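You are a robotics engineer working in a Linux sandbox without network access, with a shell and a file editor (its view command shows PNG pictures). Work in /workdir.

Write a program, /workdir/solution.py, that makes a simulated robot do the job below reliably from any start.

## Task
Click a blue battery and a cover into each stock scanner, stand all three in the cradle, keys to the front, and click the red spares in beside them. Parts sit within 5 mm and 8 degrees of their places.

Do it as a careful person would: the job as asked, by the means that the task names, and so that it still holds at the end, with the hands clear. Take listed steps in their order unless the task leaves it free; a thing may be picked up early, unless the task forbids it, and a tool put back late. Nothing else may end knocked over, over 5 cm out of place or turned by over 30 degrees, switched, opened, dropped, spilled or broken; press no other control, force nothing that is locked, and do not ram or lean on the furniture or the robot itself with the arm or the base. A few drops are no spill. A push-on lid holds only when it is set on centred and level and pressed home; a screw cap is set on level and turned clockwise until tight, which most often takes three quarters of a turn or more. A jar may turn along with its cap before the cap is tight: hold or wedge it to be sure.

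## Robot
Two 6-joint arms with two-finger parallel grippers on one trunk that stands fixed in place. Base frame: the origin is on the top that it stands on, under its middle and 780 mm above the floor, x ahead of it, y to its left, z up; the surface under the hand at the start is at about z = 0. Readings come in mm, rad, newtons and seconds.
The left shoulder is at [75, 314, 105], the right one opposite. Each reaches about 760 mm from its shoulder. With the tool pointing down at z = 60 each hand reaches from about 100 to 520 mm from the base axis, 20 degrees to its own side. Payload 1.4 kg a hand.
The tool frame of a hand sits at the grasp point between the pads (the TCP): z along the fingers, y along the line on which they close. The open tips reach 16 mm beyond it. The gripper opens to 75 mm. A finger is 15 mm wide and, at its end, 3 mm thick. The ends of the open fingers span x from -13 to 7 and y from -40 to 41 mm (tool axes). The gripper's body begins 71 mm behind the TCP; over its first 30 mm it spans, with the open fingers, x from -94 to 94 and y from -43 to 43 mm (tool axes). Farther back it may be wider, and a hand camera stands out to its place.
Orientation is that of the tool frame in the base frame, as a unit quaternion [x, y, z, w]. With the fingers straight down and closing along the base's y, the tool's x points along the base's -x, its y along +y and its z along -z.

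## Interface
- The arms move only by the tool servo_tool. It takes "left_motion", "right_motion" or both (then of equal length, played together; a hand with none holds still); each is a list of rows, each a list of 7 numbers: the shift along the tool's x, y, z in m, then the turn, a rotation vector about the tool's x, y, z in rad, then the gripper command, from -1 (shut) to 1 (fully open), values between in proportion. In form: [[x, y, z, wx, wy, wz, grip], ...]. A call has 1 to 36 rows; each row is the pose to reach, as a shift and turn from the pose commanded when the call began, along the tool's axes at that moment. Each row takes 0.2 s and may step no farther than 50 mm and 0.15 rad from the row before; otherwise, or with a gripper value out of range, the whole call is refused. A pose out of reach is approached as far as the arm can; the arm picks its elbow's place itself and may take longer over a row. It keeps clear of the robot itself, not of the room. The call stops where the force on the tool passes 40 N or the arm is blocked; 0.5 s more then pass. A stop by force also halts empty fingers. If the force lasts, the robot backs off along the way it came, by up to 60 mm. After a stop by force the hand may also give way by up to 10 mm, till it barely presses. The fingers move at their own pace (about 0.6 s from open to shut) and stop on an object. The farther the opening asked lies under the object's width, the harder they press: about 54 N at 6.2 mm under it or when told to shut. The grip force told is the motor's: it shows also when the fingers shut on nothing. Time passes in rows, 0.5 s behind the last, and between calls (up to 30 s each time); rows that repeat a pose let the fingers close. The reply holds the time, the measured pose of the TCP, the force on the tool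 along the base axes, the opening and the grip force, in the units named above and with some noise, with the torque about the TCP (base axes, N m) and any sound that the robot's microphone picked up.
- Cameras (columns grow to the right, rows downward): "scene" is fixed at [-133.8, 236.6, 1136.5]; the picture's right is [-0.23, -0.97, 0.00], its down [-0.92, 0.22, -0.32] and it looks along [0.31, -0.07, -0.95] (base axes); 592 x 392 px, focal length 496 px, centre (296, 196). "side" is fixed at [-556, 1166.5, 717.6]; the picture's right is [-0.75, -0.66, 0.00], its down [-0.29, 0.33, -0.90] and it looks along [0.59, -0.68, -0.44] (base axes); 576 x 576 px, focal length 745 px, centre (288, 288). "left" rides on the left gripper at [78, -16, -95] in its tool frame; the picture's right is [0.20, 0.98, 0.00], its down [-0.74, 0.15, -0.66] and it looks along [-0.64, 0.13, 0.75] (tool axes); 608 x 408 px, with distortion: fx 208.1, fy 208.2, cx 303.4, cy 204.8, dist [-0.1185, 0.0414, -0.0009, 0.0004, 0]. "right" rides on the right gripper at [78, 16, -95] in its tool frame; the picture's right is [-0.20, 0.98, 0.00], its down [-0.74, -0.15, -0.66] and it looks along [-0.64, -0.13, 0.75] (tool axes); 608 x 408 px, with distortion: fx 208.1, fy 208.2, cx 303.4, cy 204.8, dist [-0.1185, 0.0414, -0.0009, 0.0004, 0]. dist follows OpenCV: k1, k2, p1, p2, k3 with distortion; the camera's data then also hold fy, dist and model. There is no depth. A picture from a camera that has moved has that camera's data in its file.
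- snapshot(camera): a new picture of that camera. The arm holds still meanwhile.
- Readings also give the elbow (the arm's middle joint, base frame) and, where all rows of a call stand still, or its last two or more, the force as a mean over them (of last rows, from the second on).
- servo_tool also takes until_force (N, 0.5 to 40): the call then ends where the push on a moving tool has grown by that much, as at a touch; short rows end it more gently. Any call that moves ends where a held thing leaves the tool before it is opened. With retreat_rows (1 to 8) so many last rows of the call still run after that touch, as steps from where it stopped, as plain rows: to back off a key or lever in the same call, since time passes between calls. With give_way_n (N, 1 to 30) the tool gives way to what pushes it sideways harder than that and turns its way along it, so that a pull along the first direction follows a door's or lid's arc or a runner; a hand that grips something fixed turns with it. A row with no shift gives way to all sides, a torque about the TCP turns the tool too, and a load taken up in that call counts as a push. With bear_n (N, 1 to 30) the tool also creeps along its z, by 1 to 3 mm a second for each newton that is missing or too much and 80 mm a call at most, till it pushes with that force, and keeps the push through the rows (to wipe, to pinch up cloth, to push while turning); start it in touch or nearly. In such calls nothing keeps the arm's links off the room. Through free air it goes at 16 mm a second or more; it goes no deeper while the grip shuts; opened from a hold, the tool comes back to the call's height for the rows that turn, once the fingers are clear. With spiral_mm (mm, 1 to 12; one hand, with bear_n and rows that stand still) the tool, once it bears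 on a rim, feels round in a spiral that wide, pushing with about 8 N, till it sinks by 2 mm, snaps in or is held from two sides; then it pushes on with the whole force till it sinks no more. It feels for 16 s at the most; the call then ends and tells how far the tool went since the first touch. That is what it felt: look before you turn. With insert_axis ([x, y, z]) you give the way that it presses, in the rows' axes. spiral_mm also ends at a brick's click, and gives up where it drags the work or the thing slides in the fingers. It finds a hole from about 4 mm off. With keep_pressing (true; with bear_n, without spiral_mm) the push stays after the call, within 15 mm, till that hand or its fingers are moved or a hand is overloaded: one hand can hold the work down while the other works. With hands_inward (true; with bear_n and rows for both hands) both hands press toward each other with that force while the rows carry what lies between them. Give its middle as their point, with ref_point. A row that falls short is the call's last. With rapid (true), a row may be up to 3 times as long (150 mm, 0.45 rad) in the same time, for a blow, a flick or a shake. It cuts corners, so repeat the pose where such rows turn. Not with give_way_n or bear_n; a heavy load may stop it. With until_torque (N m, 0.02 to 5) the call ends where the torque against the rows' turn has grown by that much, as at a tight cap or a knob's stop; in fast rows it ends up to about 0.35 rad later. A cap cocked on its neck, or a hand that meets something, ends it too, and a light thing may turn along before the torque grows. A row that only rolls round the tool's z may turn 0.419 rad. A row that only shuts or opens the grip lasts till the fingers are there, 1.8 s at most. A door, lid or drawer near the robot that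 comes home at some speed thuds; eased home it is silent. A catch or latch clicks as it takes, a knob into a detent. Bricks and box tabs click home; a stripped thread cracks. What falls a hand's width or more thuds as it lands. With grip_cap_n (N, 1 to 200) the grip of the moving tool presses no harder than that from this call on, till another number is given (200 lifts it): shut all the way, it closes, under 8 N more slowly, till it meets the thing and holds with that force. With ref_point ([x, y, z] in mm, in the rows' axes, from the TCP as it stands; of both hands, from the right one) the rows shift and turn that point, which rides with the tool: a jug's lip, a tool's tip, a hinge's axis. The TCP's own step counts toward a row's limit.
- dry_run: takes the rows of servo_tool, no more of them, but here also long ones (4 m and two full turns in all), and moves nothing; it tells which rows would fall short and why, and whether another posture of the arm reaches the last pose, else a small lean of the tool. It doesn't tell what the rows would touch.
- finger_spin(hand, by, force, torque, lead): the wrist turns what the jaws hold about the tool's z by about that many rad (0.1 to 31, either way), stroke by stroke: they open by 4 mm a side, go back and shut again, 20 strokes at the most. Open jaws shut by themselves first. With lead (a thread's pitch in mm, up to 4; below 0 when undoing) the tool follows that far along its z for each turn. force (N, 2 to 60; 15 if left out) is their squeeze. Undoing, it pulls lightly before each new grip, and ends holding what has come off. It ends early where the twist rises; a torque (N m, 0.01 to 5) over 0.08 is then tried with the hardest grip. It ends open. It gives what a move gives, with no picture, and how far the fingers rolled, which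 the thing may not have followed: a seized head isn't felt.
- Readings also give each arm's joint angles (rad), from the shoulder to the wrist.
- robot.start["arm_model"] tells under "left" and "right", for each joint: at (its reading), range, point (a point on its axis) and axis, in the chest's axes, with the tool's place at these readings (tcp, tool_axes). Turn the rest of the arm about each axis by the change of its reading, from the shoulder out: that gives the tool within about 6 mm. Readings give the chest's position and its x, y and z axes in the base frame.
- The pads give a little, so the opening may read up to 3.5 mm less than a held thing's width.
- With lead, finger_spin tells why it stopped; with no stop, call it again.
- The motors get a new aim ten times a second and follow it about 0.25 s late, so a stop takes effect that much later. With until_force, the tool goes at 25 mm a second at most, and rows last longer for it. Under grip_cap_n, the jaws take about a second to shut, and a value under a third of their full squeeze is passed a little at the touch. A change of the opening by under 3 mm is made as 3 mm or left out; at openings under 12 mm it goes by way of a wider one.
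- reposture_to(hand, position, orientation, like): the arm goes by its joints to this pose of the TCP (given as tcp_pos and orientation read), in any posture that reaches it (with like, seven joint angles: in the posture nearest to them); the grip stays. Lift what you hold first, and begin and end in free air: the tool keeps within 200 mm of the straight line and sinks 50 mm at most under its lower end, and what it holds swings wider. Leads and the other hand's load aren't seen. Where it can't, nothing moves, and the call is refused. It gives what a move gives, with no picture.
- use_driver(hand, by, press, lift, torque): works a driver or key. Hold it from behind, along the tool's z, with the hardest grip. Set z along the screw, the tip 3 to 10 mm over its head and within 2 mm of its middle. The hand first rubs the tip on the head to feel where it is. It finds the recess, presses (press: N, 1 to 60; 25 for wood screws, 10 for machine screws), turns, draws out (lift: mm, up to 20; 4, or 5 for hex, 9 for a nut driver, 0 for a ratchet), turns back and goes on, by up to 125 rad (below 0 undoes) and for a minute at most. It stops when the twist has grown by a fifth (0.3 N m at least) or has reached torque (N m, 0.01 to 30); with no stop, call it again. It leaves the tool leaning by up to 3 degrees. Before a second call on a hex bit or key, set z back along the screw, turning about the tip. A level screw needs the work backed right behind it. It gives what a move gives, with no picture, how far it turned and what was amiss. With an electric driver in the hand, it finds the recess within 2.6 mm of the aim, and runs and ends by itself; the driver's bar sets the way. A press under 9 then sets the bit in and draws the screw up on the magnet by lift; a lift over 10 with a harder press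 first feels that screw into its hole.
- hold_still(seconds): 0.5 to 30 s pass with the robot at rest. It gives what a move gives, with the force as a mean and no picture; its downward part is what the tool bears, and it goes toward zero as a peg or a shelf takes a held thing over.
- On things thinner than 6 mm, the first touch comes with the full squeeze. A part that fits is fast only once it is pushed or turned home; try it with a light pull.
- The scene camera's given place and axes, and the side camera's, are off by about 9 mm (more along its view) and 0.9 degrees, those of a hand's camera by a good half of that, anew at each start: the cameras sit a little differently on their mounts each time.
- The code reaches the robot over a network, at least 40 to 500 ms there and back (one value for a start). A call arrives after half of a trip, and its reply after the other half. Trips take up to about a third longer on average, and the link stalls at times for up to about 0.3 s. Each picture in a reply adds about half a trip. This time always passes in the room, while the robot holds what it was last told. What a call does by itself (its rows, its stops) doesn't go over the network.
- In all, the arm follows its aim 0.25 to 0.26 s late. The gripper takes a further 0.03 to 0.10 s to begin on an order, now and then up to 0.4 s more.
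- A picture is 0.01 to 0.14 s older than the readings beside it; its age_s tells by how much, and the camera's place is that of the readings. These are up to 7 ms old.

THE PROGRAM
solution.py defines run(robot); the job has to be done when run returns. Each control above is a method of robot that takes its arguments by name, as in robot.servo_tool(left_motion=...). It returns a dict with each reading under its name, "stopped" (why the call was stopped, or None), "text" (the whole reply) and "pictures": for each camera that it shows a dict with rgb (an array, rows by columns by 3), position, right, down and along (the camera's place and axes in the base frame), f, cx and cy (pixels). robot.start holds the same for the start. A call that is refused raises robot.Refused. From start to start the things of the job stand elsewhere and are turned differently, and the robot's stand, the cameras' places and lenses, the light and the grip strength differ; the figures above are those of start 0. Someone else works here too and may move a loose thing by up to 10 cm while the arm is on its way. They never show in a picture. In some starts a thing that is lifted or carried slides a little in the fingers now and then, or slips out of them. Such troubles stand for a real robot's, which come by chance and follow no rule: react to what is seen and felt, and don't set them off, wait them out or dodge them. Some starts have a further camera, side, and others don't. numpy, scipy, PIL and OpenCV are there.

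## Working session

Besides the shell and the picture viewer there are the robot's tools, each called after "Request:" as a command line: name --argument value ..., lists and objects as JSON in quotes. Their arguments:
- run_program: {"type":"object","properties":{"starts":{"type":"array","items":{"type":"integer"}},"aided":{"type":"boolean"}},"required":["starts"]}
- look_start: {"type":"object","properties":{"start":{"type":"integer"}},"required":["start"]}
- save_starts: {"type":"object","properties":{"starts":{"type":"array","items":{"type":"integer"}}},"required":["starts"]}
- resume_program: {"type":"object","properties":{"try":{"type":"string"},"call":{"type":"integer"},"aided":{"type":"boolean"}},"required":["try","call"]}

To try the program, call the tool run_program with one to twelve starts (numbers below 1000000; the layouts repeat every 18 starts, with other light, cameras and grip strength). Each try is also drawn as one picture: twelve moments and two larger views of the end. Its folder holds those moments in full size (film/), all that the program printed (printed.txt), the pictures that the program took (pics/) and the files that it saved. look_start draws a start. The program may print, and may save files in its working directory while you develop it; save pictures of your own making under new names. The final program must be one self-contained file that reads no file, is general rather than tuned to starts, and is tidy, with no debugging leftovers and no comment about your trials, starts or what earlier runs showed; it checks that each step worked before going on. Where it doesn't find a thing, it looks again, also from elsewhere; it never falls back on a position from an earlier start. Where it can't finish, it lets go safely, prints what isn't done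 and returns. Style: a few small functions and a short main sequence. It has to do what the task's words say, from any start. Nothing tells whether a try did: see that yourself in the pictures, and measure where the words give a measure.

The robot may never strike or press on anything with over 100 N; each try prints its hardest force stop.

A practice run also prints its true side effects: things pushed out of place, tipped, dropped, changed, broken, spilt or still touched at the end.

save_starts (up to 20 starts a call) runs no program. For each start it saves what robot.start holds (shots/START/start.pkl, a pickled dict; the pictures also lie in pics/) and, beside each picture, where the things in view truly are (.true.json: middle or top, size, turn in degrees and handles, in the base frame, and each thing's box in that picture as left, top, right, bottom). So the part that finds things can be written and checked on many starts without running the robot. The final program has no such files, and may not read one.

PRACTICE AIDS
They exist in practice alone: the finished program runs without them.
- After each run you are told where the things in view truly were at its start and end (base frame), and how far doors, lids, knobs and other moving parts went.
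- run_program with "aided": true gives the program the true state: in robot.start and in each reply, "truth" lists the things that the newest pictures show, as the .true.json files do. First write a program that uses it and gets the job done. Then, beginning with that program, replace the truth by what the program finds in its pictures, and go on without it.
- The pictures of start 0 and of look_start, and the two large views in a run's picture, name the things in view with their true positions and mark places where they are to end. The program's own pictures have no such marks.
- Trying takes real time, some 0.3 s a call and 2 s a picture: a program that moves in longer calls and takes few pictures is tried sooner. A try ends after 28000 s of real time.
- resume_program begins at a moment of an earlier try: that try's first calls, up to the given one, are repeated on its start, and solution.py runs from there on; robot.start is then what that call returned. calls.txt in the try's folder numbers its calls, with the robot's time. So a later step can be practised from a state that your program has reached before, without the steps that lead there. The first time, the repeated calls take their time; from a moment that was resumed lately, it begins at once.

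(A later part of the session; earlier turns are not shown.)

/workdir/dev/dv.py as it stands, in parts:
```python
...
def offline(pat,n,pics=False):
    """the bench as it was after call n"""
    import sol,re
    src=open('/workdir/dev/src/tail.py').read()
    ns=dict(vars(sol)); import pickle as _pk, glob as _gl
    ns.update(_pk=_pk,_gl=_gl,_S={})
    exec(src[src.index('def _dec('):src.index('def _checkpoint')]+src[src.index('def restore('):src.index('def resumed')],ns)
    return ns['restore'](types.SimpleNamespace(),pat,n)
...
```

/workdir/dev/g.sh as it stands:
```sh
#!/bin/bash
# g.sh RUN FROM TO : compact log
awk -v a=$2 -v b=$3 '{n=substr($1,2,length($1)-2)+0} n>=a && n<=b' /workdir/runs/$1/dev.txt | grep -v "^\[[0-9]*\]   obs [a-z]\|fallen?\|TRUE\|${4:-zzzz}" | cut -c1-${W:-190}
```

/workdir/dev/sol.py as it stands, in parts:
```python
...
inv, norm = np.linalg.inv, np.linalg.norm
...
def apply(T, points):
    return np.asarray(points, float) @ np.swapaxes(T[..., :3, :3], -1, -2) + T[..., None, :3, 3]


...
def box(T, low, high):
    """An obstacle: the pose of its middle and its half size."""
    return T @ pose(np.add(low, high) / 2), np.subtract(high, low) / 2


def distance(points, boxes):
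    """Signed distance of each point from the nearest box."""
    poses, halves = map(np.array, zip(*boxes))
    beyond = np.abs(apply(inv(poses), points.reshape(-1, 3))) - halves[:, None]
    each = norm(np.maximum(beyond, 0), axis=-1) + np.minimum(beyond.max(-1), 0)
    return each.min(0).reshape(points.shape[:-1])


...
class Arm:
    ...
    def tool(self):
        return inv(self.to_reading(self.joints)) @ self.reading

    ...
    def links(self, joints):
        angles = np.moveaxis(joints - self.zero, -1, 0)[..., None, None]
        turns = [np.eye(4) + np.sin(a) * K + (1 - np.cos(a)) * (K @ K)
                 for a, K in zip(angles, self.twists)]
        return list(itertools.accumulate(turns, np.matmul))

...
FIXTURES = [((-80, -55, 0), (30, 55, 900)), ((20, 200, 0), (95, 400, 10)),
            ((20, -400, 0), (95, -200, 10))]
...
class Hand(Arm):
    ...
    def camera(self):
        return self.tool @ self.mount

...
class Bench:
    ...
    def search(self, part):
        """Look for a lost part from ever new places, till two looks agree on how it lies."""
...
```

```bash
cd /workdir/dev; export PYTHONPATH=.:$PYTHONPATH; grep -n "add_spare" ../runs/026_start27/dev.txt | head -3; W=150 ./g.sh 026_start27 560 807 "inhand\|track\|  right t=\|  left t=\|search\|again" | head -90
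```

```text
454:[582] STEP add_spare
467:[598] STEP add_spare
471:[598] STEP add_spare
[561] keys 0.98 [ 0.3 -0.8  1.   0.2 -0.1 -0.2]
[563] keys 0.95 [ 0.5  0.5  0.1  0.  -0.   0.1]
[571] locate cradle 0.95 199
[578] over [-37.8  -0.1  -0.2  -0.2   0.1   0.2]
[579] touch [-2.1  0.1 -0.5 -0.3  0.1  0.1]
[582] stood 0.78 128 [-1.4  0.2  0.  -0.3  0.3 -0.1]
[582] STEP add_spare
[582] take right red spare [  0.   0.  27.   0. 180.   0.] 45.0
[586] locate red spare 1.00 84
[593] grasp red spare [ 0.6  0.   0.  -0.   0.2 -0. ]
[597] no room at seat
[597] no room at seat
[597] TROUBLE the red spare does not click
[598] STEP add_spare
[598] no room at seat
[598] no room at seat
[598] TROUBLE the red spare does not click
[598] STEP add_spare
[598] no room at seat
[598] no room at seat
[598] TROUBLE the red spare does not click
[604] put [214.3 -14.3   9.3 -29.6] [  0.   0. 100.] [-0.2 -0.7 -1.  -0.  -0.   0. ]
[607] locate red spare 1.00 84
[607] STEP add_spare
[607] take right red spare [  0.   0.  27.   0. 180.   0.] 45.0
[610] locate red spare 1.00 84
[617] grasp red spare [ 0.2  0.2  0.7  0.4  0.1 -0.2]
[624] locate cradle 0.93 127
[647] over [-0.3 -0.4  9.6 -0.2 -0.2  0.1]
[648] touch [0.4 1.  1.  0.2 0.2 0.1]
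[649] pressed [-0.3  1.6 -1.8 -0.   0.7  0. ]
[652] STEP add_spare
[652] take right red spare [   0.     0.    28.8 -107.3  107.3   33.8] 67.0
[655] locate red spare 0.94 78
[662] grasp red spare [-0.5  0.2 -0.1  0.3 -0.  -0. ]
[666] INJECTED red spare [ 393.6 -151.2   51.4]
[667] TROUBLE the red spare is not in the fingers
[667] DROP right red spare [ 385.3 -131.    56.1]
[669] STEP add_spare
[673] FOUND red spare [ 396.8 -161.8   14.9] [-0.3 -4.  99.9] {'name': 'spare battery', 'centre': [381.0, -160.0, 18.0], 'size': [34.0, 56.0, 19.0], '
[673] take right red spare [  0.    0.   28.8 107.3 107.3 -33.8] 67.0
[676] locate red spare 1.00 84
[683] grasp red spare [ 0.5 -0.6  0.4  0.3 -0.1 -0. ]
[689] locate cradle 0.74 103
[709] over [-0.9  0.3  7.4 -0.1 -0.   0.3]
[710] touch [-0.4 -1.4  2.7 -0.3  0.  -0.1]
[711] spiral [ 0.8 -1.4  2.4 -4.   3.7  1.6]
[712] pressed [ 1.5 -1.6  1.3 -4.7  4.   1.2]
[713] spiral [ 1.6 -1.7  2.2 -5.1  4.2 -0.3]
[714] pressed [ 2.2 -2.4 -1.3 -6.2  4.8 -0.5]
[715] pressed [ 3.7 -0.3 -9.9 -6.6  4.5 -0.4]
[717] TROUBLE the red spare does not click
[718] STEP add_spare
[720] locate cradle 0.75 97
[742] over [ 0.7  0.1  7.3 -0.1 -0.2  0.1]
[743] touch [-1.3 -3.   2.9 -1.1  0.2 -0. ]
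[744] spiral [ 1.5 -3.7 -1.1 -7.3  2.6 -2.4]
[745] pressed [ 1.9 -3.6 -2.2 -7.9  2.9 -2.5]
[746] spiral [ 1.1 -2.9 -0.2 -8.4  4.  -3.6]
[747] pressed [  2.3  -4.4  -6.3 -10.1   3.5  -3.2]
[748] pressed [  3.9  -3.3 -14.5 -11.1   2.9  -3. ]
[750] TROUBLE the red spare does not click
[757] put [214.3 -14.3   9.3  60.4] [  0.   0. 100.] [ 0.2  0.1 10.8 -0.2  0.1  0. ]
[760] locate red spare 1.00 84
[760] STEP add_spare
[760] take right red spare [   0.     0.    28.8 -107.3  107.3   33.8] 67.0
[764] locate red spare 0.97 82
[777] grasp red spare [-0.2 -0.3  0.5 -0.   0.1 -0.1]
[783] locate cradle 0.74 99
[795] INJECTED red spare [254.6 185.2  42.8]
[796] TROUBLE the red spare is not in the fingers
[796] DROP right red spare [254.1 186.   42.7]
[798] STEP add_spare
[804] FOUND red spare [264.8 105.8  10.1] [10.3 21.8 97.1] {'name': 'spare battery', 'centre': [242.0, 120.0, 30.0], 'size': [34.0, 56.0, 19.0], 'yaw'
[804] TROUBLE the red spare cannot be picked up
[804] STEP add_spare
[804] TROUBLE the red spare cannot be picked up
[804] STEP add_spare
[804] TROUBLE the red spare cannot be picked up
[804] STEP add_spare
[804] TROUBLE the red spare cannot be picked up
[804] STEP add_spare
[804] TROUBLE the red spare cannot be picked up
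[804] STEP clear_away
[805] SHORT left (np.float64(221.04875172271397), np.float64(94.35452858485915))
[807] cpu 86.731270725
```

```bash
cd /workdir; cat > dev/t53.py <<'E'
# drop events of a run
import sys,glob,re
for d in sorted(glob.glob('/workdir/runs/'+sys.argv[1]+'*')):
    out=[];again=''
    for l in open(d+'/dev.txt'):
        n=l.split(']')[0][1:]
        if ' DROP ' in l: out.append('\n  %s %s'%(n,re.sub(r'\.\d*','',l.split('DROP ')[1].strip()).replace('scanner with cover','CLOSED').replace('  ',' '))); looks=0
        elif ' search ' in l: looks+=1
        elif ' again ' in l: again=l.split('again ')[1].strip()
        elif ' FOUND ' in l:
            m=re.search(r"\[([^\]]*)\] \[([^\]]*)\] (.*)",l.split('FOUND')[1]); p=[float(x) for x in m[1].split()]; u=[round(float(x)) for x in m[2].split()]
            t=eval(m[3]); off=max(abs(a-b) for a,b in zip(p,t['centre'])) if t else -1
            out.append(' -> %d looks (%s) %s up%s%s'%(looks,again,[round(x) for x in p],u,' OFF %d'%off if off>25 else '')); looks=0
        elif 'lay anew' in l or ' slide ' in l and 'pushes' in l: out.append(' | '+l.split('] ',1)[1].strip()[:20])
        elif 'TROUBLE' in l and 'not in the fingers' not in l: out.append(' !'+l.split('TROUBLE ')[1].strip()[-22:])
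    s=''.join(out); s=re.sub(r'( ![^!\n|]*)\1+',r'\1+',s); print(d.split('/')[-1],s)
E
sed -i 's/out=\[\];again=.."*/out=[];again="";looks=0/' dev/t53.py; python3 dev/t53.py 026 | cut -c1-330
```

```text
026_start18 
  30 left empty scanner [230 495 82] -> 2 looks (0.68 140) [224, 542, 14] up[2, 6, 100]
  49 left empty scanner [211  2 66] -> 2 looks (0.80 148) [216, 9, 22] up[-6, 0, 100]
  154 left empty scanner [254 518 168] -> 2 looks (0.78 152) [292, 555, 13] up[1, 4, 100]
  271 right blue battery [ 295 -172  47] -> 2 looks (0.87 70) [299, -176, 13] up[1, 2, 100]
  292 right blue battery [203 -41  94] -> 2 looks (0.98 82) [223, -57, 34] up[-3, -2, 100]
  317 right blue battery [137  4 72] -> 2 looks (0.75 52) [138, 3, 29] up[-2, 0, 100]
  389 right cover [136  6 41] -> 2 looks (0.72 44) [138, 4, 36] up[-6, 1, 100]
  509 right cover [213  2 84] -> 2 looks (0.72 82) [183, -1, 40] up[-2, 66, 75] | lay anew right 0 40
  620 right cover [139 10 113] -> 6 looks (0.59 26) [371, 171, 68] up[83, -21, 52] OFF 166 | slide left pushes [  !er is not where it was -> 6 looks (0.70 28) [528, -134, 39] up[4, -83, -55] OFF 241 | lay anew right 45 16 !ot get round the cover | lay anew right 45 16 !er cannot be picked up+
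026_start19 
  117 left empty scanner [124 -61 61] -> 2 looks (1.00 180) [138, -57, 8] up[-1, 3, 100]
  545 left CLOSED [245 280 132] -> 2 looks (0.70 65) [242, 279, 94] up[-100, 0, -1]
  567 left CLOSED [246 279 149] -> 2 looks (0.67 108) [241, 280, 94] up[-100, 0, -1]
  705 right red spare [238 128 105] -> 2 looks (1.00 84) [240, 130, 30] up[-2, -5, 100]
026_start20 
  265 right cover [284  5 119] -> 5 looks (0.59 26) [389, -32, 8] up[1, 6, -100] | lay anew right 92 16 -> 3 looks (0.96 62) [368, 29, 34] up[-100, 1, 1] | lay anew right 45 16 -> 3 looks (0.90 48) [380, -40, 3] up[1, 1, -100] !er cannot be picked up+
026_start21 
  337 right cover [ 419 -146  75] -> 2 looks (1.00 52) [462, -259, 13] up[1, 1, -100] | lay anew right 92 16 -> 2 looks (0.72 24) [244, -11, 34] up[-44, 65, 62] OFF 46 !er cannot be picked up+
026_start22  | lay anew left 0 24
  31 left empty scanner [191 588 47] -> 2 looks (0.79 130) [197, 588, 18] up[0, 0, 100] | lay anew left 0 24
  52 left empty scanner [235 520 87] -> 2 looks (0.88 152) [233, 532, 22] up[7, 1, 100] | lay anew left 0 23
  580 right CLOSED [288  1 55] -> 2 looks (0.85 128) [295, -3, 16] up[0, 0, 100]
026_start23 
  109 right blue battery [131 -1 74] -> 2 looks (0.75 58) [136, 1, 34] up[2, -3, 100] !ry is not where it was -> 2 looks (0.75 46) [134, 6, 34] up[2, 2, 100]
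  264 right blue battery [214  1 47] -> 4 looks (0.75 42) [202, 6, 49] up[9, -8, 99] !ry is not where it was -> 2 looks (0.75 60) [209, 3, 36] up[0, 6, 100]
  354 right cover [287  3 85] -> 2 looks (0.76 67) [286, 4, 41] up[-2, -1, 100] | lay anew right 0 38 !get where it should go
  587 left CLOSED [253 327 136] !s now the measured one -> 4 looks (0.80 125) [254, 328, 94] up[-100, 0, -8]
  743 right red spare [247 180 51] -> 2 looks (0.81 72) [248, 177, 33] up[2, 9, 100]
026_start24 
  90 left empty scanner [378 621 50] -> 4 looks (0.82 158) [376, 622, 13] up[1, 7, 100]
  355 right cover [205 -1 47] -> 2 looks (0.85 40) [208, -8, 44] up[8, -7, -99] | lay anew right 78 16 !er is not where it was -> 2 looks (0.79 60) [208, -6, 41] up[1, -3, 100]
  486 left CLOSED [266 399 131] !et a look at the place+
026_start25 
  165 right blue battery [152  1 75] -> 2 looks (0.78 70) [166, 2, 32] up[-3, -1, 100]
  382 right cover [302  3  58] -> 2 looks (1.00 92) [301, 3, 38] up[-2, 3, 100]
  533 right CLOSED [223 -5 88] -> 2 looks (0.81 128) [232, -13, 17] up[0, 1, 100] OFF 27
  685 left CLOSED [262 252 150] -> 2 looks (0.99 125) [319, 269, 76] up[-12, -36, -93] | slide left pushes [- -> 3 looks (0.80 85) [264, 477, 43] up[-4, 31, -95] | lay anew left 62 160 -> 2 looks (0.79 110) [232, -18, 14] up[0, 1, 100] OFF 26
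  760 right CLOSED [231 21 143] -> 2 looks (0.79 115) [225, 64, 28] up[-15, -2, 99]
026_start26  | lay anew left 0 26
  181 right blue battery [ 243 -105  75] -> 2 looks (0.92 76) [244, -122, 10] up[-2, -11, 99]
  240 right blue battery [281 -67  82] -> 2 looks (0.75 58) [306, -102, 13] up[1, 2, 100]
  307 right cover [147  6 74] -> 2 looks (0.70 54) [146, 7, 28] up[1, 0, 100]
  381 right cover [142 11 69] -> 2 looks (0.87 68) [142, 6, 30] up[0, -2, 100] | lay anew right 0 38
  580 right CLOSED [221  5 94] -> 2 looks (0.76 94) [207, 2, 14] up[0, 0, 100] | lay anew right 0 12
  742 left CLOSED [249  66 146] -> 3 looks (0.80 118) [124, 56, 29] up[0, -4, -100] | lay anew right 45 16 !er is not where it was -> 2 looks (0.83 136) [123, 56, 29] up[0, 2, -100] | lay anew right 45 16 !er is not where it was -> 4 looks (0.97 156) [121, 56, 29] up[0, 3, -100] | lay anew right 45 16 !er is not where it was -> 
026_start27 
  75 left empty scanner [293 -9  71] -> 2 looks (0.87 162) [303, 4, 17] up[2, 0, 100] !er is not where it was -> 2 looks (0.79 66) [382, -247, 13] up[1, -7, 100] !d spare does not click+
  667 right red spare [ 385 -131  56] -> 2 looks (0.75 58) [397, -162, 15] up[0, -4, 100] !d spare does not click+
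  796 right red spare [254 186  42] -> 2 looks (0.72 62) [265, 106, 10] up[10, 22, 97] !re cannot be picked up+
026_start28  !ft arm has no free way
  189 right blue battery [208 -42 87] -> 2 looks (0.88 74) [231, -57, 35] up[0, 0, 100]
  305 right cover [289  4 58] -> 2 looks (1.00 113) [290, 5, 39] up[1, 1, 100]
  636 right red spare [240 119 27] -> 2 looks (0.94 80) [239, 118, 30] up[0, 24, 97]
  665 right red spare [240 120 72] -> 2 looks (0.97 82) [241, 119, 30] up[0, -3, 100]
026_start29 
  29 left empty scanner [243 528 78] -> 2 looks (0.97 173) [236, 551, 17] up[1, -2, 100]
  153 right blue battery [217  -4 83] -> 2 looks (0.75 64) [214, -7, 51] up[-2, 7, 100]
  187 right blue battery [290  1 49 ] -> 2 looks (0.75 42) [294, 0, 38] up[2, 1, 100]
  362 right cover [ 435 -201  63] -> 2 looks (1.00 87) [452, -247, 17] up[0, 0, 100]
  660 right red spare [ 370 -175  52] -> 2 looks (0.73 56) [371, -180, 23] up[0, 2, 100]
  701 right red spare [249 170  42 ] -> 2 looks (0.77 60) [248, 174, 38] up[4, 0, 100]
```

```bash
cd /workdir/dev; export PYTHONPATH=.:$PYTHONPATH; for s in 23 24 26 27; do grep -B4 "not where it was" ../runs/026_start$s/dev.txt | grep "locate\|REJ\|take" | cut -c1-150 | sed "s/^/$s /"; done; grep -B6 -A2 "SHORT" ../runs/026_start23/dev.txt | grep -v " obs " | cut -c1-250 | head -20; grep -c SHORT ../runs/026*/dev.txt | tr '\n' ' '
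```

```text
23 [116] take right blue battery [   0.    0.   25. -180.    0.    0.] 45.00000000000001
23 [119] locate blue battery 0.71 38
23 [119]   obs REJECTED blue battery [135.3   0.8  27.  -93.1] miss [ 4.7 -2.7  7.7  1.4 -5.8 -0.9] chi 27
23 [279] take right blue battery [  0.   0.  25.   0. 180.   0.] 45.0
23 [284] locate blue battery 0.52 14
23 [284]   obs REJECTED blue battery [202.9   7.2  42.5  95.5] miss [-10.8  -9.7  -4.9   1.7  -2.3  -3.3] chi 55
24 [362] take right cover [  0.    0.   -3.7   0.  -55.    0. ] 59.00000000000002
24 [365] locate cover 0.75 26
24 [365]   obs REJECTED cover [207.2  -6.9  53.5 -95. ] miss [ 1.2 -0.2  0.5 -3.1 -5.5 -1.3] chi 34
26 [750] take right scanner with cover [ 45.   -0.   12.2   0.  -55.    0. ] 65.00000000000003
26 [755] locate scanner with cover 0.50 54
26 [762] take right scanner with cover [ 45.   -0.   12.2   0.  -55.    0. ] 65.00000000000003
26 [767] locate scanner with cover 0.46 54
26 [778] take right scanner with cover [ 45.   -0.   12.2   0.  -55.    0. ] 65.00000000000003
26 [782] locate scanner with cover 0.50 52
26 [789] take right scanner with cover [ 45.   -0.   12.2   0.  -55.    0. ] 65.00000000000003
26 [794] locate scanner with cover 0.50 52
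27 [265] take right cover [  0.   0.  24.   0. 180.   0.] 59.0
27 [269] locate cover 0.54 80
27 [269]   obs REJECTED cover [ 387.4 -241.8    3.1  -80.7] miss [ 2.2 -7.5  2.7  1.   2.2  0.1] chi 26
[373]     right t=766 {'until_force': 12} p [284.1, 12.2, 61.7] F [0.4, -0.2, 0.3] w 58.7 | 
[375] grasp cover [ 0.1 -0.1  0.9  0.   0.1 -0.2]
[377] inhand cover 0.60 25 [ 0.2 -0.2  0.3  0.8  0.3 -0.3] 0.80 31 [ 1.2 -0.3  0.4  0.6  0.1 -0.2]
[379] inhand cover 0.70 28 [-0.1 -0.9  0.6  0.5 -0.3  0.8] 0.70 30 [ 1.  -0.9  0.8  0.3 -0.5  0.9]
[380]     right t=777 {} p [171.3, -121.3, 105.4] F [0.6, 0.2, -0.1] w 46.6 | right hand out of reach, approached as far as the arm can: row 13 (row 13: the arm would meet the robot's body; short by 4.0 mm and 0.017 rad)
[380] SHORT right (np.float64(51.037320442802844), np.float64(70.97530521313271))
[381]     right t=778 {} p [171.0, -121.2, 105.4] F [-0.2, -0.9, -0.8] w 46.6 | right hand out of reach, approached as far as the arm can: row 3 (row 3: the arm would meet the robot's body; short by 4.0 mm and 0.052 rad)
[381] SHORT right (np.float64(51.51744918768052), np.float64(70.73646872959974))
[382]     right t=779 {} p [170.7, -121.1, 105.1] F [0.3, -0.5, 0.3] w 46.6 | right hand out of reach, approached as far as the arm can: row 3 (row 3: the arm would meet the robot's body; short by 4.0 mm and 0.035 rad)
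[382] SHORT right (np.float64(51.58480807290586), np.float64(70.54162428463665))
[382] TROUBLE the right arm does not get where it should go
[382] STEP fit
../runs/026_start18/dev.txt:0 ../runs/026_start19/dev.txt:0 ../runs/026_start20/dev.txt:0 ../runs/026_start21/dev.txt:0 ../runs/026_start22/dev.txt:0 ../runs/026_start23/dev.txt:3 ../runs/026_start24/dev.txt:0 ../runs/026_start25/dev.txt:0 ../runs/026_start26/dev.txt:0 ../runs/026_start27/dev.txt:1 ../runs/026_start28/dev.txt:0 ../runs/026_start29/dev.txt:0 
```

```bash
cd /workdir/dev; export PYTHONPATH=.:$PYTHONPATH; grep -h "meet the robot" ../runs/0{1,2}*/dev.txt | cut -c1-110 | head; grep -l "meet the robot" ../runs/0{1,2}*/dev.txt; grep -B1 SHORT ../runs/026_start27/dev.txt | cut -c1-260; cat > /tmp/a.py <<'E'
from dv import *
for pat,n,side in (('026_start23',380,'right'),('026_start27',805,'left')):
    b=offline(pat,n); h=getattr(b,side); print(h.joints,h.tool[:3,:].round(2)); L=h.links(h.joints)
    print([apply(L[k-1],h.pivots[k:k+1])[0].round().tolist() for k in range(1,6)], 'cam',h.camera[:3,3])
    balls=h.balls(47); P=apply(h.tool,balls[:,:3]); print('mast',(distance(P,[box(np.eye(4),*FIXTURES[0])])-balls[:,3]).min(),'base',(norm(P[:,:2]-h.pivots[0,:2],axis=1)-balls[:,3]).min())
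    U=np.linspace(apply(L[0],h.pivots[1:2])[0],apply(L[1],h.pivots[2:3])[0],12); print('upper',(norm(P[:,None]-U,axis=-1)-balls[:,3:]).min())
E
python3 /tmp/a.py; ./g.sh 026_start23 587 600 | cut -c1-230; ./g.sh 026_start28 0 20 note | head -30
```

```text
[365]     right t=838 {} p [207.4, -142.0, 64.6] F [-0.6, 0.5, -0.1] w 59.6 | right hand out of reach, approac
[380]     right t=777 {} p [171.3, -121.3, 105.4] F [0.6, 0.2, -0.1] w 46.6 | right hand out of reach, approac
[381]     right t=778 {} p [171.0, -121.2, 105.4] F [-0.2, -0.9, -0.8] w 46.6 | right hand out of reach, appro
[382]     right t=779 {} p [170.7, -121.1, 105.1] F [0.3, -0.5, 0.3] w 46.6 | right hand out of reach, approac
[805]     left t=1630 {} p [148.0, 257.8, 127.0] F [0.1, -0.9, 0.7] w 75.0 | left hand out of reach, approache
../runs/026_start21/dev.txt
../runs/026_start23/dev.txt
../runs/026_start27/dev.txt
[805]     left t=1630 {} p [148.0, 257.8, 127.0] F [0.1, -0.9, 0.7] w 75.0 | left hand out of reach, approached as far as the arm can: row 14 (row 14: the arm would meet the robot's body; short by 5.0 mm and 0.017 rad)
[805] SHORT left (np.float64(221.04875172271397), np.float64(94.35452858485915))
[ 0.75 -0.7   2.47  0.75  1.22 -0.25] [[  -0.38   -0.91    0.16  175.57]
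 [  -0.67    0.39    0.63 -126.47]
 [  -0.64    0.13   -0.76  101.69]]
[[75.0, -286.0, 105.0], [-50.0, -403.0, 306.0], [134.0, -231.0, 317.0], [189.0, -179.0, 280.0], [171.0, -179.0, 230.0]] cam [ 119.99 -224.01  127.15]
mast 121.31642933046669 base 63.695426530484454
upper 47.33425212058594
[ 0.49 -0.67  2.24  1.38  1.56 -0.09] [[ -0.82   0.55   0.16 153.18]
 [  0.54   0.84  -0.1  253.96]
 [ -0.19   0.01  -0.98 127.45]]
[[78.0, 291.0, 105.0], [-67.0, 367.0, 312.0], [149.0, 253.0, 372.0], [196.0, 228.0, 307.0], [168.0, 243.0, 265.0]] cam [ 65.46 285.74 207.99]
mast 182.1986193804197 base -11.596204267453984
upper 33.67908239097
[587] TROUBLE the scanner with cover is not in the fingers
[587] DROP left scanner with cover [253.9 327.3 136.3]
[589] STEP stand
[591] search scanner with cover 0 left [253.9 327.3  16.2]
[592]     left t=1106 {} p [258.5, 378.3, 185.7] F [-1.0, -0.6, 5.2] w 74.9 | stopped in row 27 (left hand): the force on the tool passed its limit at 49 N (the readings are from after the s
[593] TROUBLE the left arm was stopped: stopped in row 27 (left hand): the force on the tool passed its limit at 49 N (the readings are from after the stop); the commanded pose is now the me
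[593] STEP stand
[595] search scanner with cover 0 left [333.4 350.3  43.1]
[597] search scanner with cover 1 left [324.5 302.3  68. ]
[597]   again 0.21 -21
[599] search scanner with cover 2 left [253.8 327.3  94.2]
[599]   again 0.80 125
[599] FOUND scanner with cover [254.1 327.6  93.9] [-99.6   0.2  -8.5] {'name': 'stock scanner', 'centre': [250.0, 329.0, 95.0], 'size': [54.0, 150.0, 25.0], 'yaw': -90.0, 'tilt': 94, 'foot_
[599] take left scanner with cover [-61.    0.   10.3   0.   70.    0. ] 64.99999999999997
[0] STEP explore
[19] MAP empty scanner [199.7 594.    6.6  24.7] 0.85
[19] MAP empty scanner [415.2 638.9   4.6  -2.6] 0.88
[19] MAP cradle [238.1 271.4   7.8   1.1] 0.93
[19] MAP card [306.5 243.7   5.    1.8] 1.00
[19] MAP empty scanner [416.7 538.1   6.    2.7] 0.93
[19] MAP blue battery [ 300.8 -162.7    5.1 -176.4] 1.00
[19] MAP blue battery [ 216.7 -151.4    3.6   -1.9] 1.00
[19] MAP red spare [ 288.2 -236.4    7.4   87.9] 1.00
[19] MAP red spare [ 382.5 -161.     6.4    6.6] 1.00
[19] MAP cover [ 383.6 -245.9   10.7    1.5] 0.89
[19] MAP cover [ 472.5 -243.9    8.9 -178.5] 0.98
[19] MAP cover [ 468.7 -161.1    7.2    1.3] 0.93
[19] MAP blue battery [ 222.5 -244.7    6.4  177.3] 0.97
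[19] STEP lay_out
[19] take left empty scanner [  0.   0.  18.   0. 180.   0.] 65.0
```

```bash
cd /workdir/dev; wc -l src/*.py
```

```text
  350 src/p1.py
  368 src/p2.py
  324 src/p3.py
  481 src/p4.py
  119 src/tail.py
  109 src/x1.py
   34 src/x2.py
   30 src/x3.py
 1815 total
```

```bash
cd /workdir/dev; cat src/p1.py
```

```text
"""Fits batteries and covers to the stock scanners, stands them in the cradle, adds the spares.

Lengths are in mm. A pose is a 4x4 matrix; a small motion is a shift and a rotation vector.
A part's own frame has x along its length, z up and the origin in the middle of its underside.
"""
import collections
import contextlib
import functools
import itertools

import cv2
import numpy as np
from scipy.ndimage import gaussian_filter1d, maximum_filter, maximum_filter1d
from scipy.sparse.csgraph import dijkstra
from scipy.spatial.distance import pdist, squareform
from scipy.spatial.transform import Rotation

X, Y, Z = np.eye(3)
DEG = np.pi / 180
inv, norm = np.linalg.inv, np.linalg.norm
RANDOM = np.random.default_rng(0)


class Trouble(Exception):
    """A step did not work out; it may be tried again."""


class NoRoom(Trouble):
    """An arm has no free way to where it should go."""


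# ---------------------------------------------------------------- geometry

def pose(shift=(0, 0, 0), turn=(0, 0, 0)):
    many = np.broadcast_shapes(np.shape(shift), np.shape(turn))[:-1]
    T = np.tile(np.eye(4), (*many, 1, 1))
    turns = Rotation.from_rotvec(np.reshape(turn, (-1, 3))).as_matrix()
    T[..., :3, :3], T[..., :3, 3] = turns.reshape(*np.shape(turn), 3), shift
    return T


def motion(T):
    return np.r_[T[:3, 3], Rotation.from_matrix(T[:3, :3]).as_rotvec()]


def moved(T, step):
    return T @ pose(step[:3], step[3:])


def apply(T, points):
    return np.asarray(points, float) @ np.swapaxes(T[..., :3, :3], -1, -2) + T[..., None, :3, 3]


def cross_matrix(v):
    return np.cross(np.eye(3), v)


def adjoint(T):
    R = T[:3, :3]
    return np.block([[R, cross_matrix(T[:3, 3]) @ R], [np.zeros((3, 3)), R]])


def unit(v):
    return v / (norm(v, axis=-1, keepdims=True) + 1e-12)


def heading(v):
    return np.arctan2(v[1], v[0]) / DEG


def flat(place, yaw=0):
    return pose(place, Z * yaw * DEG)


def hand_pose(place, yaw=0, tilt=0):
    """Fingers down, then raised by tilt toward the heading yaw; the camera is behind them."""
    return flat(place, yaw) @ pose(turn=Y * (180 - tilt) * DEG)


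def gap(a, b):
    """Distance in mm and angle in degrees between two poses."""
    step = motion(inv(a) @ b)
    return norm(step[:3]), norm(step[3:]) / DEG


def corners(low, high):
    return np.array(list(itertools.product(*zip(low, high))), float)


def box(T, low, high):
    """An obstacle: the pose of its middle and its half size."""
    return T @ pose(np.add(low, high) / 2), np.subtract(high, low) / 2


def distance(points, boxes):
    """Signed distance of each point from the nearest box."""
    poses, halves = map(np.array, zip(*boxes))
    beyond = np.abs(apply(inv(poses), points.reshape(-1, 3))) - halves[:, None]
    each = norm(np.maximum(beyond, 0), axis=-1) + np.minimum(beyond.max(-1), 0)
    return each.min(0).reshape(points.shape[:-1])


def above(tool, height):
    """A hand's pose raised within the plane of its fingers' faces."""
    across = tool[:3, 1]
    return pose(height * unit(Z - across[2] * across)) @ tool


# ---------------------------------------------------------------- arms

class Arm:
    """One arm, with a running estimate of how far its joints are from their readings."""

    JOINTS = [0, 1, 3, 4, 5, 6]
    STEADY_ERROR = np.array([.6, .9, .9, 1.5, 1.8, 1.5]) * DEG
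    POSTURE_ERROR = np.array([.3, .3, .3, .5, .6, .5]) * DEG
    PLAY = np.array([.2, .2, .2, .6, .9, .6]) * DEG

    def __init__(self, robot, side, reply):
        """reply is the robot's latest, and is shared by both arms."""
        self.robot, self.side, self.reply = robot, side, reply
        model, chest = robot.start["arm_model"][side], np.array(robot.start["chest position"])
        self.zero, self.limits, pivots, axes = (
            np.array(model[key], float)[self.JOINTS] for key in ("at", "range", "point", "axis"))
        self.pivots, self.axes = pivots + chest, unit(axes)
        self.base = pose((*self.pivots[0, :2], 0))
        self.twists = np.zeros((6, 4, 4))
        self.twists[:, :3, :3] = [cross_matrix(axis) for axis in self.axes]
        self.twists[:, :3, 3] = np.cross(self.pivots, self.axes)
        self.home = pose(model["tcp"] + chest,
                         Rotation.from_matrix(np.transpose(model["tool_axes"])).as_rotvec())
        camera = robot.start["pictures"][side]
        axes = np.transpose([camera[key] for key in ("right", "down", "along")])
        self.mount = inv(self.reading) @ pose(camera["position"],
                                              Rotation.from_matrix(axes).as_rotvec())
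        self.errors, self.checked_at = np.zeros((2, 6)), self.value("joint angles")
        self.opening, self.load, self.clicks, self.knocks = 75., None, 0, 0

    def value(self, name):
        return np.array(self.reply[f"{self.side}_{name}"], float)

    @property
    def reading(self):
        return pose(self.value("tcp_pos"), Rotation.from_quat(self.value("orientation")).as_rotvec())

    @property
    def nearness(self):
        """How much of the error found in the last checked posture holds in the present one."""
        return np.exp(-norm(self.value("joint angles") - self.checked_at))

    @property
    def offsets(self):
        return self.errors[0] + self.errors[1] * self.nearness

    @property
    def joints(self):
        return self.value("joint angles")[self.JOINTS] + self.offsets

    @property
    def tool(self):
        return inv(self.to_reading(self.joints)) @ self.reading

    def to_reading(self, joints):
        return self.forward(joints - self.offsets) @ inv(self.forward(joints))

    def bearing(self, place):
        return heading(np.subtract(place[:2], self.pivots[0, :2]))

    def around(self, bearing, radius, height):
        return apply(self.base @ flat(0 * Z, bearing), [(radius, 0, height)])[0]

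    def links(self, joints):
        angles = np.moveaxis(joints - self.zero, -1, 0)[..., None, None]
        turns = [np.eye(4) + np.sin(a) * K + (1 - np.cos(a)) * (K @ K)
                 for a, K in zip(angles, self.twists)]
        return list(itertools.accumulate(turns, np.matmul))

    def forward(self, joints):
        return self.links(joints)[-1] @ self.home

    def jacobian(self, joints):
        return np.transpose([adjoint(link) @ np.r_[K[:3, 3], axis]
                             for link, K, axis in zip(self.links(joints), self.twists, self.axes)])

    def solve(self, target, joints=None, reserve=.03):
        """The joint angles that come nearest to a pose, and by how many mm they miss it."""
        if joints is None:
            joints = np.array([self.bearing(target[:3, 3]) * DEG * self.axes[0, 2],
                               .3, 1.5, 1.2, 1.57, 0])
        weights = np.array([1, 1, 1, 200, 200, 200])
        low, high = (self.limits + (reserve, -reserve)).T + self.offsets
        for _ in range(30):
            T = self.forward(joints)
            miss = weights * motion(inv(T) @ target)
            if norm(miss) < .01:
                break
            A = weights[:, None] * (adjoint(inv(T)) @ self.jacobian(joints))
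            step = np.linalg.solve(A.T @ A + 100 * np.eye(6), A.T @ miss)
            A = A * np.where(step > 0, joints < high, joints > low)
            step = np.linalg.solve(A.T @ A + 100 * np.eye(6), A.T @ miss)
            joints = np.clip(joints + step / max(1, 2 * np.abs(step).max()), low, high)
            if norm(step) < 1e-4 * norm(miss):
                break
        return joints, norm(miss)

    def balls(self, opening):
        """Middles and radii of balls that fill the hand, in the tool's frame."""
        half = opening / 2
        return np.array([(x, side * y, z, radius) for side in (-1, 1) for x, y, z, radius in (
            (3, half, 12, 4), (-9, half, 12, 4), (1, half + 1, -3, 5), (-18, half + 1, -3, 5),
            (0, half + 1, -17, 8), (-25, half + 1, -17, 8), (-5, half + 7, -40, 12),
            (-38, half + 7, -45, 12), (-5, half + 15, -62, 13), (-40, half + 15, -62, 13),
            (-74, half + 12, -66, 13), (-80, 30, -86, 16), (-45, 30, -86, 16), (-10, 30, -86, 16),
            (85, 16, -100, 16), (-44, 0, -150 + 25 * side, 38))])

    def room(self, target, boxes, opening, slack=1):
        """The bare arm's clearance at a pose; far below zero unless that is well within reach."""
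        hand = self.balls(opening)
        if min(distance(apply(target, hand[:, :3]), boxes) - hand[:, 3]) < -9:
            return -99
        joints, miss = self.solve(target, reserve=.09)
        return self.clearance(joints, boxes, hand) if miss < slack else -99

    def clearance(self, joints, boxes, hand):
        """For each posture, the least room between the boxes and the arm with the balls of hand."""
        links, forearm = self.links(joints), np.linspace(self.pivots[2], self.pivots[3], 5)
        points = np.concatenate([apply(links[5] @ self.home, hand[:, :3]), apply(links[2], forearm),
                                 apply(links[3], self.pivots[4:5])], axis=-2)
        room = distance(points, boxes) - np.r_[hand[:, 3], 40, 30, 30, 30, 45, 50]
        from_base = norm(points[..., :-6, :2] - self.pivots[0, :2], axis=-1) - 70
        return np.minimum(room.min(-1), from_base[..., hand[:, 3] < 5].min(-1))

    def route(self, goal, boxes, reserve):
        """A short, low chain of postures that keeps a margin, or as much as its ends allow."""
        start, hand, margin = self.joints, self.balls(self.value("width")), 22 + 15 * self.knocks
        if self.load:
            hand = np.r_[hand, np.pad(apply(self.load.in_hand, self.load.kind.hull), ((0, 0), (0, 1)))]
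        nodes, weights = [start, goal], np.array([1, 1, 1, .5, .5, .2])
        ends = [(self.forward(q)[:3, 3], self.clearance(q, boxes, hand)) for q in nodes]
        if ends[1][1] < -4:
            raise NoRoom(f"the {self.side} arm has no room where it should go")

        def roomy(postures):
            places = self.forward(postures)[..., :3, 3]
            allowed = [room - 2 + norm(places - end, axis=-1) / 8 for end, room in ends]
            least = np.minimum(margin, np.min(allowed, 0))
            return np.all(self.clearance(postures, boxes, hand) >= least)

        @functools.cache
        def free(a, b):
            count = int(norm((nodes[a] - nodes[b]) * weights) * 30) + 3
            return roomy(np.linspace(nodes[a], nodes[b], count))

        def shortest():
            lengths = squareform(pdist(nodes * weights) + .1)
            while (before := dijkstra(lengths, indices=1, return_predecessors=True)[1])[0] >= 0:
                chain = [0]
                while chain[-1] != 1:
                    chain.append(before[chain[-1]])
                blocked = [leg for leg in zip(chain, chain[1:]) if not free(*sorted(leg))]
                if not blocked:
                    return [nodes[k] for k in chain]
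                lengths[blocked[0]] = lengths[blocked[0][::-1]] = 0

        if free(0, 1):
            return nodes
        for up, spread in ((20, 0), (45, 0), (90, 0), (140, 10), (90, 20), (140, 40), (90, 40),
                           (90, 60), (140, 90), (90, 120)):
            for share, back in itertools.product(np.linspace(0, 1, 7), (0, 40, 90, 160)):
                between = start + share * (goal - start)
                T = self.forward(between) @ flat(0 * Z, RANDOM.normal(0, spread / 2))
                T[:3, 3] += (up * Z - back * unit((T[:3, 3] - self.pivots[0]) * (1, 1, 0))
                             + RANDOM.normal(0, spread, 3) * (1, 1, .4))
                via, _ = self.solve(T, between, reserve)
                if roomy(via):
                    nodes.append(via)
            if chain := shortest():
                return chain
        raise NoRoom(f"the {self.side} arm has no free way")

    def send(self, steps, **options):
        """Play steps (poses seen from the tool as it stands) and return why they were stopped."""
        grip = self.opening / 37.5 - 1
        rows = [[*map(float, motion(step) * (1e-3, 1e-3, 1e-3, 1, 1, 1)), grip] for step in steps]
        reply = self.robot.servo_tool(**{f"{self.side}_motion": rows}, **options)
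        self.reply.update(reply)
        self.clicks += "snap" in str(reply.get("heard"))
        return reply["stopped"]

    def paced(self, chain):
        """The postures, one for each row, that lead along a chain and ease in and out."""
        path = np.vstack([np.linspace(a, b, 60) for a, b in zip(chain, chain[1:])])
        poses = self.forward(path)
        rows = np.cumsum([0] + [max(np.divide(gap(a, b), (28, 5.5)))
                                for a, b in zip(poses, poses[1:])])
        eased = (1 - np.cos(np.linspace(0, np.pi, int(rows[-1] * np.pi / 2) + 3)[1:])) / 2
        return np.transpose([np.interp(eased * rows[-1], rows, angle) for angle in path.T])

    def follow(self, path):
        """Go through postures; false if the arm falls short. After a knock it backs off."""
        origin = self.reading
        for first in range(0, len(path), 35):
            readings = self.forward(path[first:first + 35] - self.offsets)
            if stopped := self.send([inv(origin) @ T for T in (*readings, readings[-1])]):
                self.knocks += 1
                self.line(self.forward(path[max(0, norm(path - self.joints, axis=1).argmin() - 4)]))
                raise Trouble(f"the {self.side} arm was stopped: {stopped}")
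            origin = readings[-1]
            if max(np.divide(gap(self.reading, origin), (35, 15))) > 1:
                say('SHORT', self.side, gap(self.reading, origin))  # dev
                return False
        return True

    def travel(self, target, boxes):
        """Go to a pose through free air, or as near to it as the arm can."""
        goal = self.solve(target)[0]
        if not any(self.follow(self.paced(self.route(goal, boxes, reserve)))
                   for reserve in (.12, .2, .3)):
            raise NoRoom(f"the {self.side} arm does not get where it should go")

    def line(self, target, stride=15, **options):
        """Go straight to a pose; returns why the move was stopped, if it was."""
        goal = self.to_reading(self.solve(target, self.joints)[0]) @ target
        step = motion(inv(self.reading) @ goal)
        count = min(35, int(max(norm(step[:3]) / stride, norm(step[3:]) / .08)) + 1)
        return self.send([moved(np.eye(4), step * min(1, k / count))
                          for k in range(1, count + 2)], **options)

    def settle(self, target, within=1.):
        """Go straight to a pose and take out what friction and sag leave over."""
        for _ in range(5):
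            stopped = self.line(target)
            if stopped:
                raise Trouble(f"the {self.side} arm was stopped: {stopped}")
            off, turned = gap(self.tool, target)
            if off < within and turned < .8 * within:
                break

    def shift(self, by, **options):
        return self.line(pose(by) @ self.tool, **options)

    def bear(self, force, rows, **options):
        """Press straight down."""
        down = [float(share) for share in -self.tool[2, :3]]
        return self.send([np.eye(4)] * rows, bear_n=force, insert_axis=down, **options)

    def grip(self, opening):
        self.opening = float(opening)
        self.send([np.eye(4)])
        return float(self.value("width"))
```

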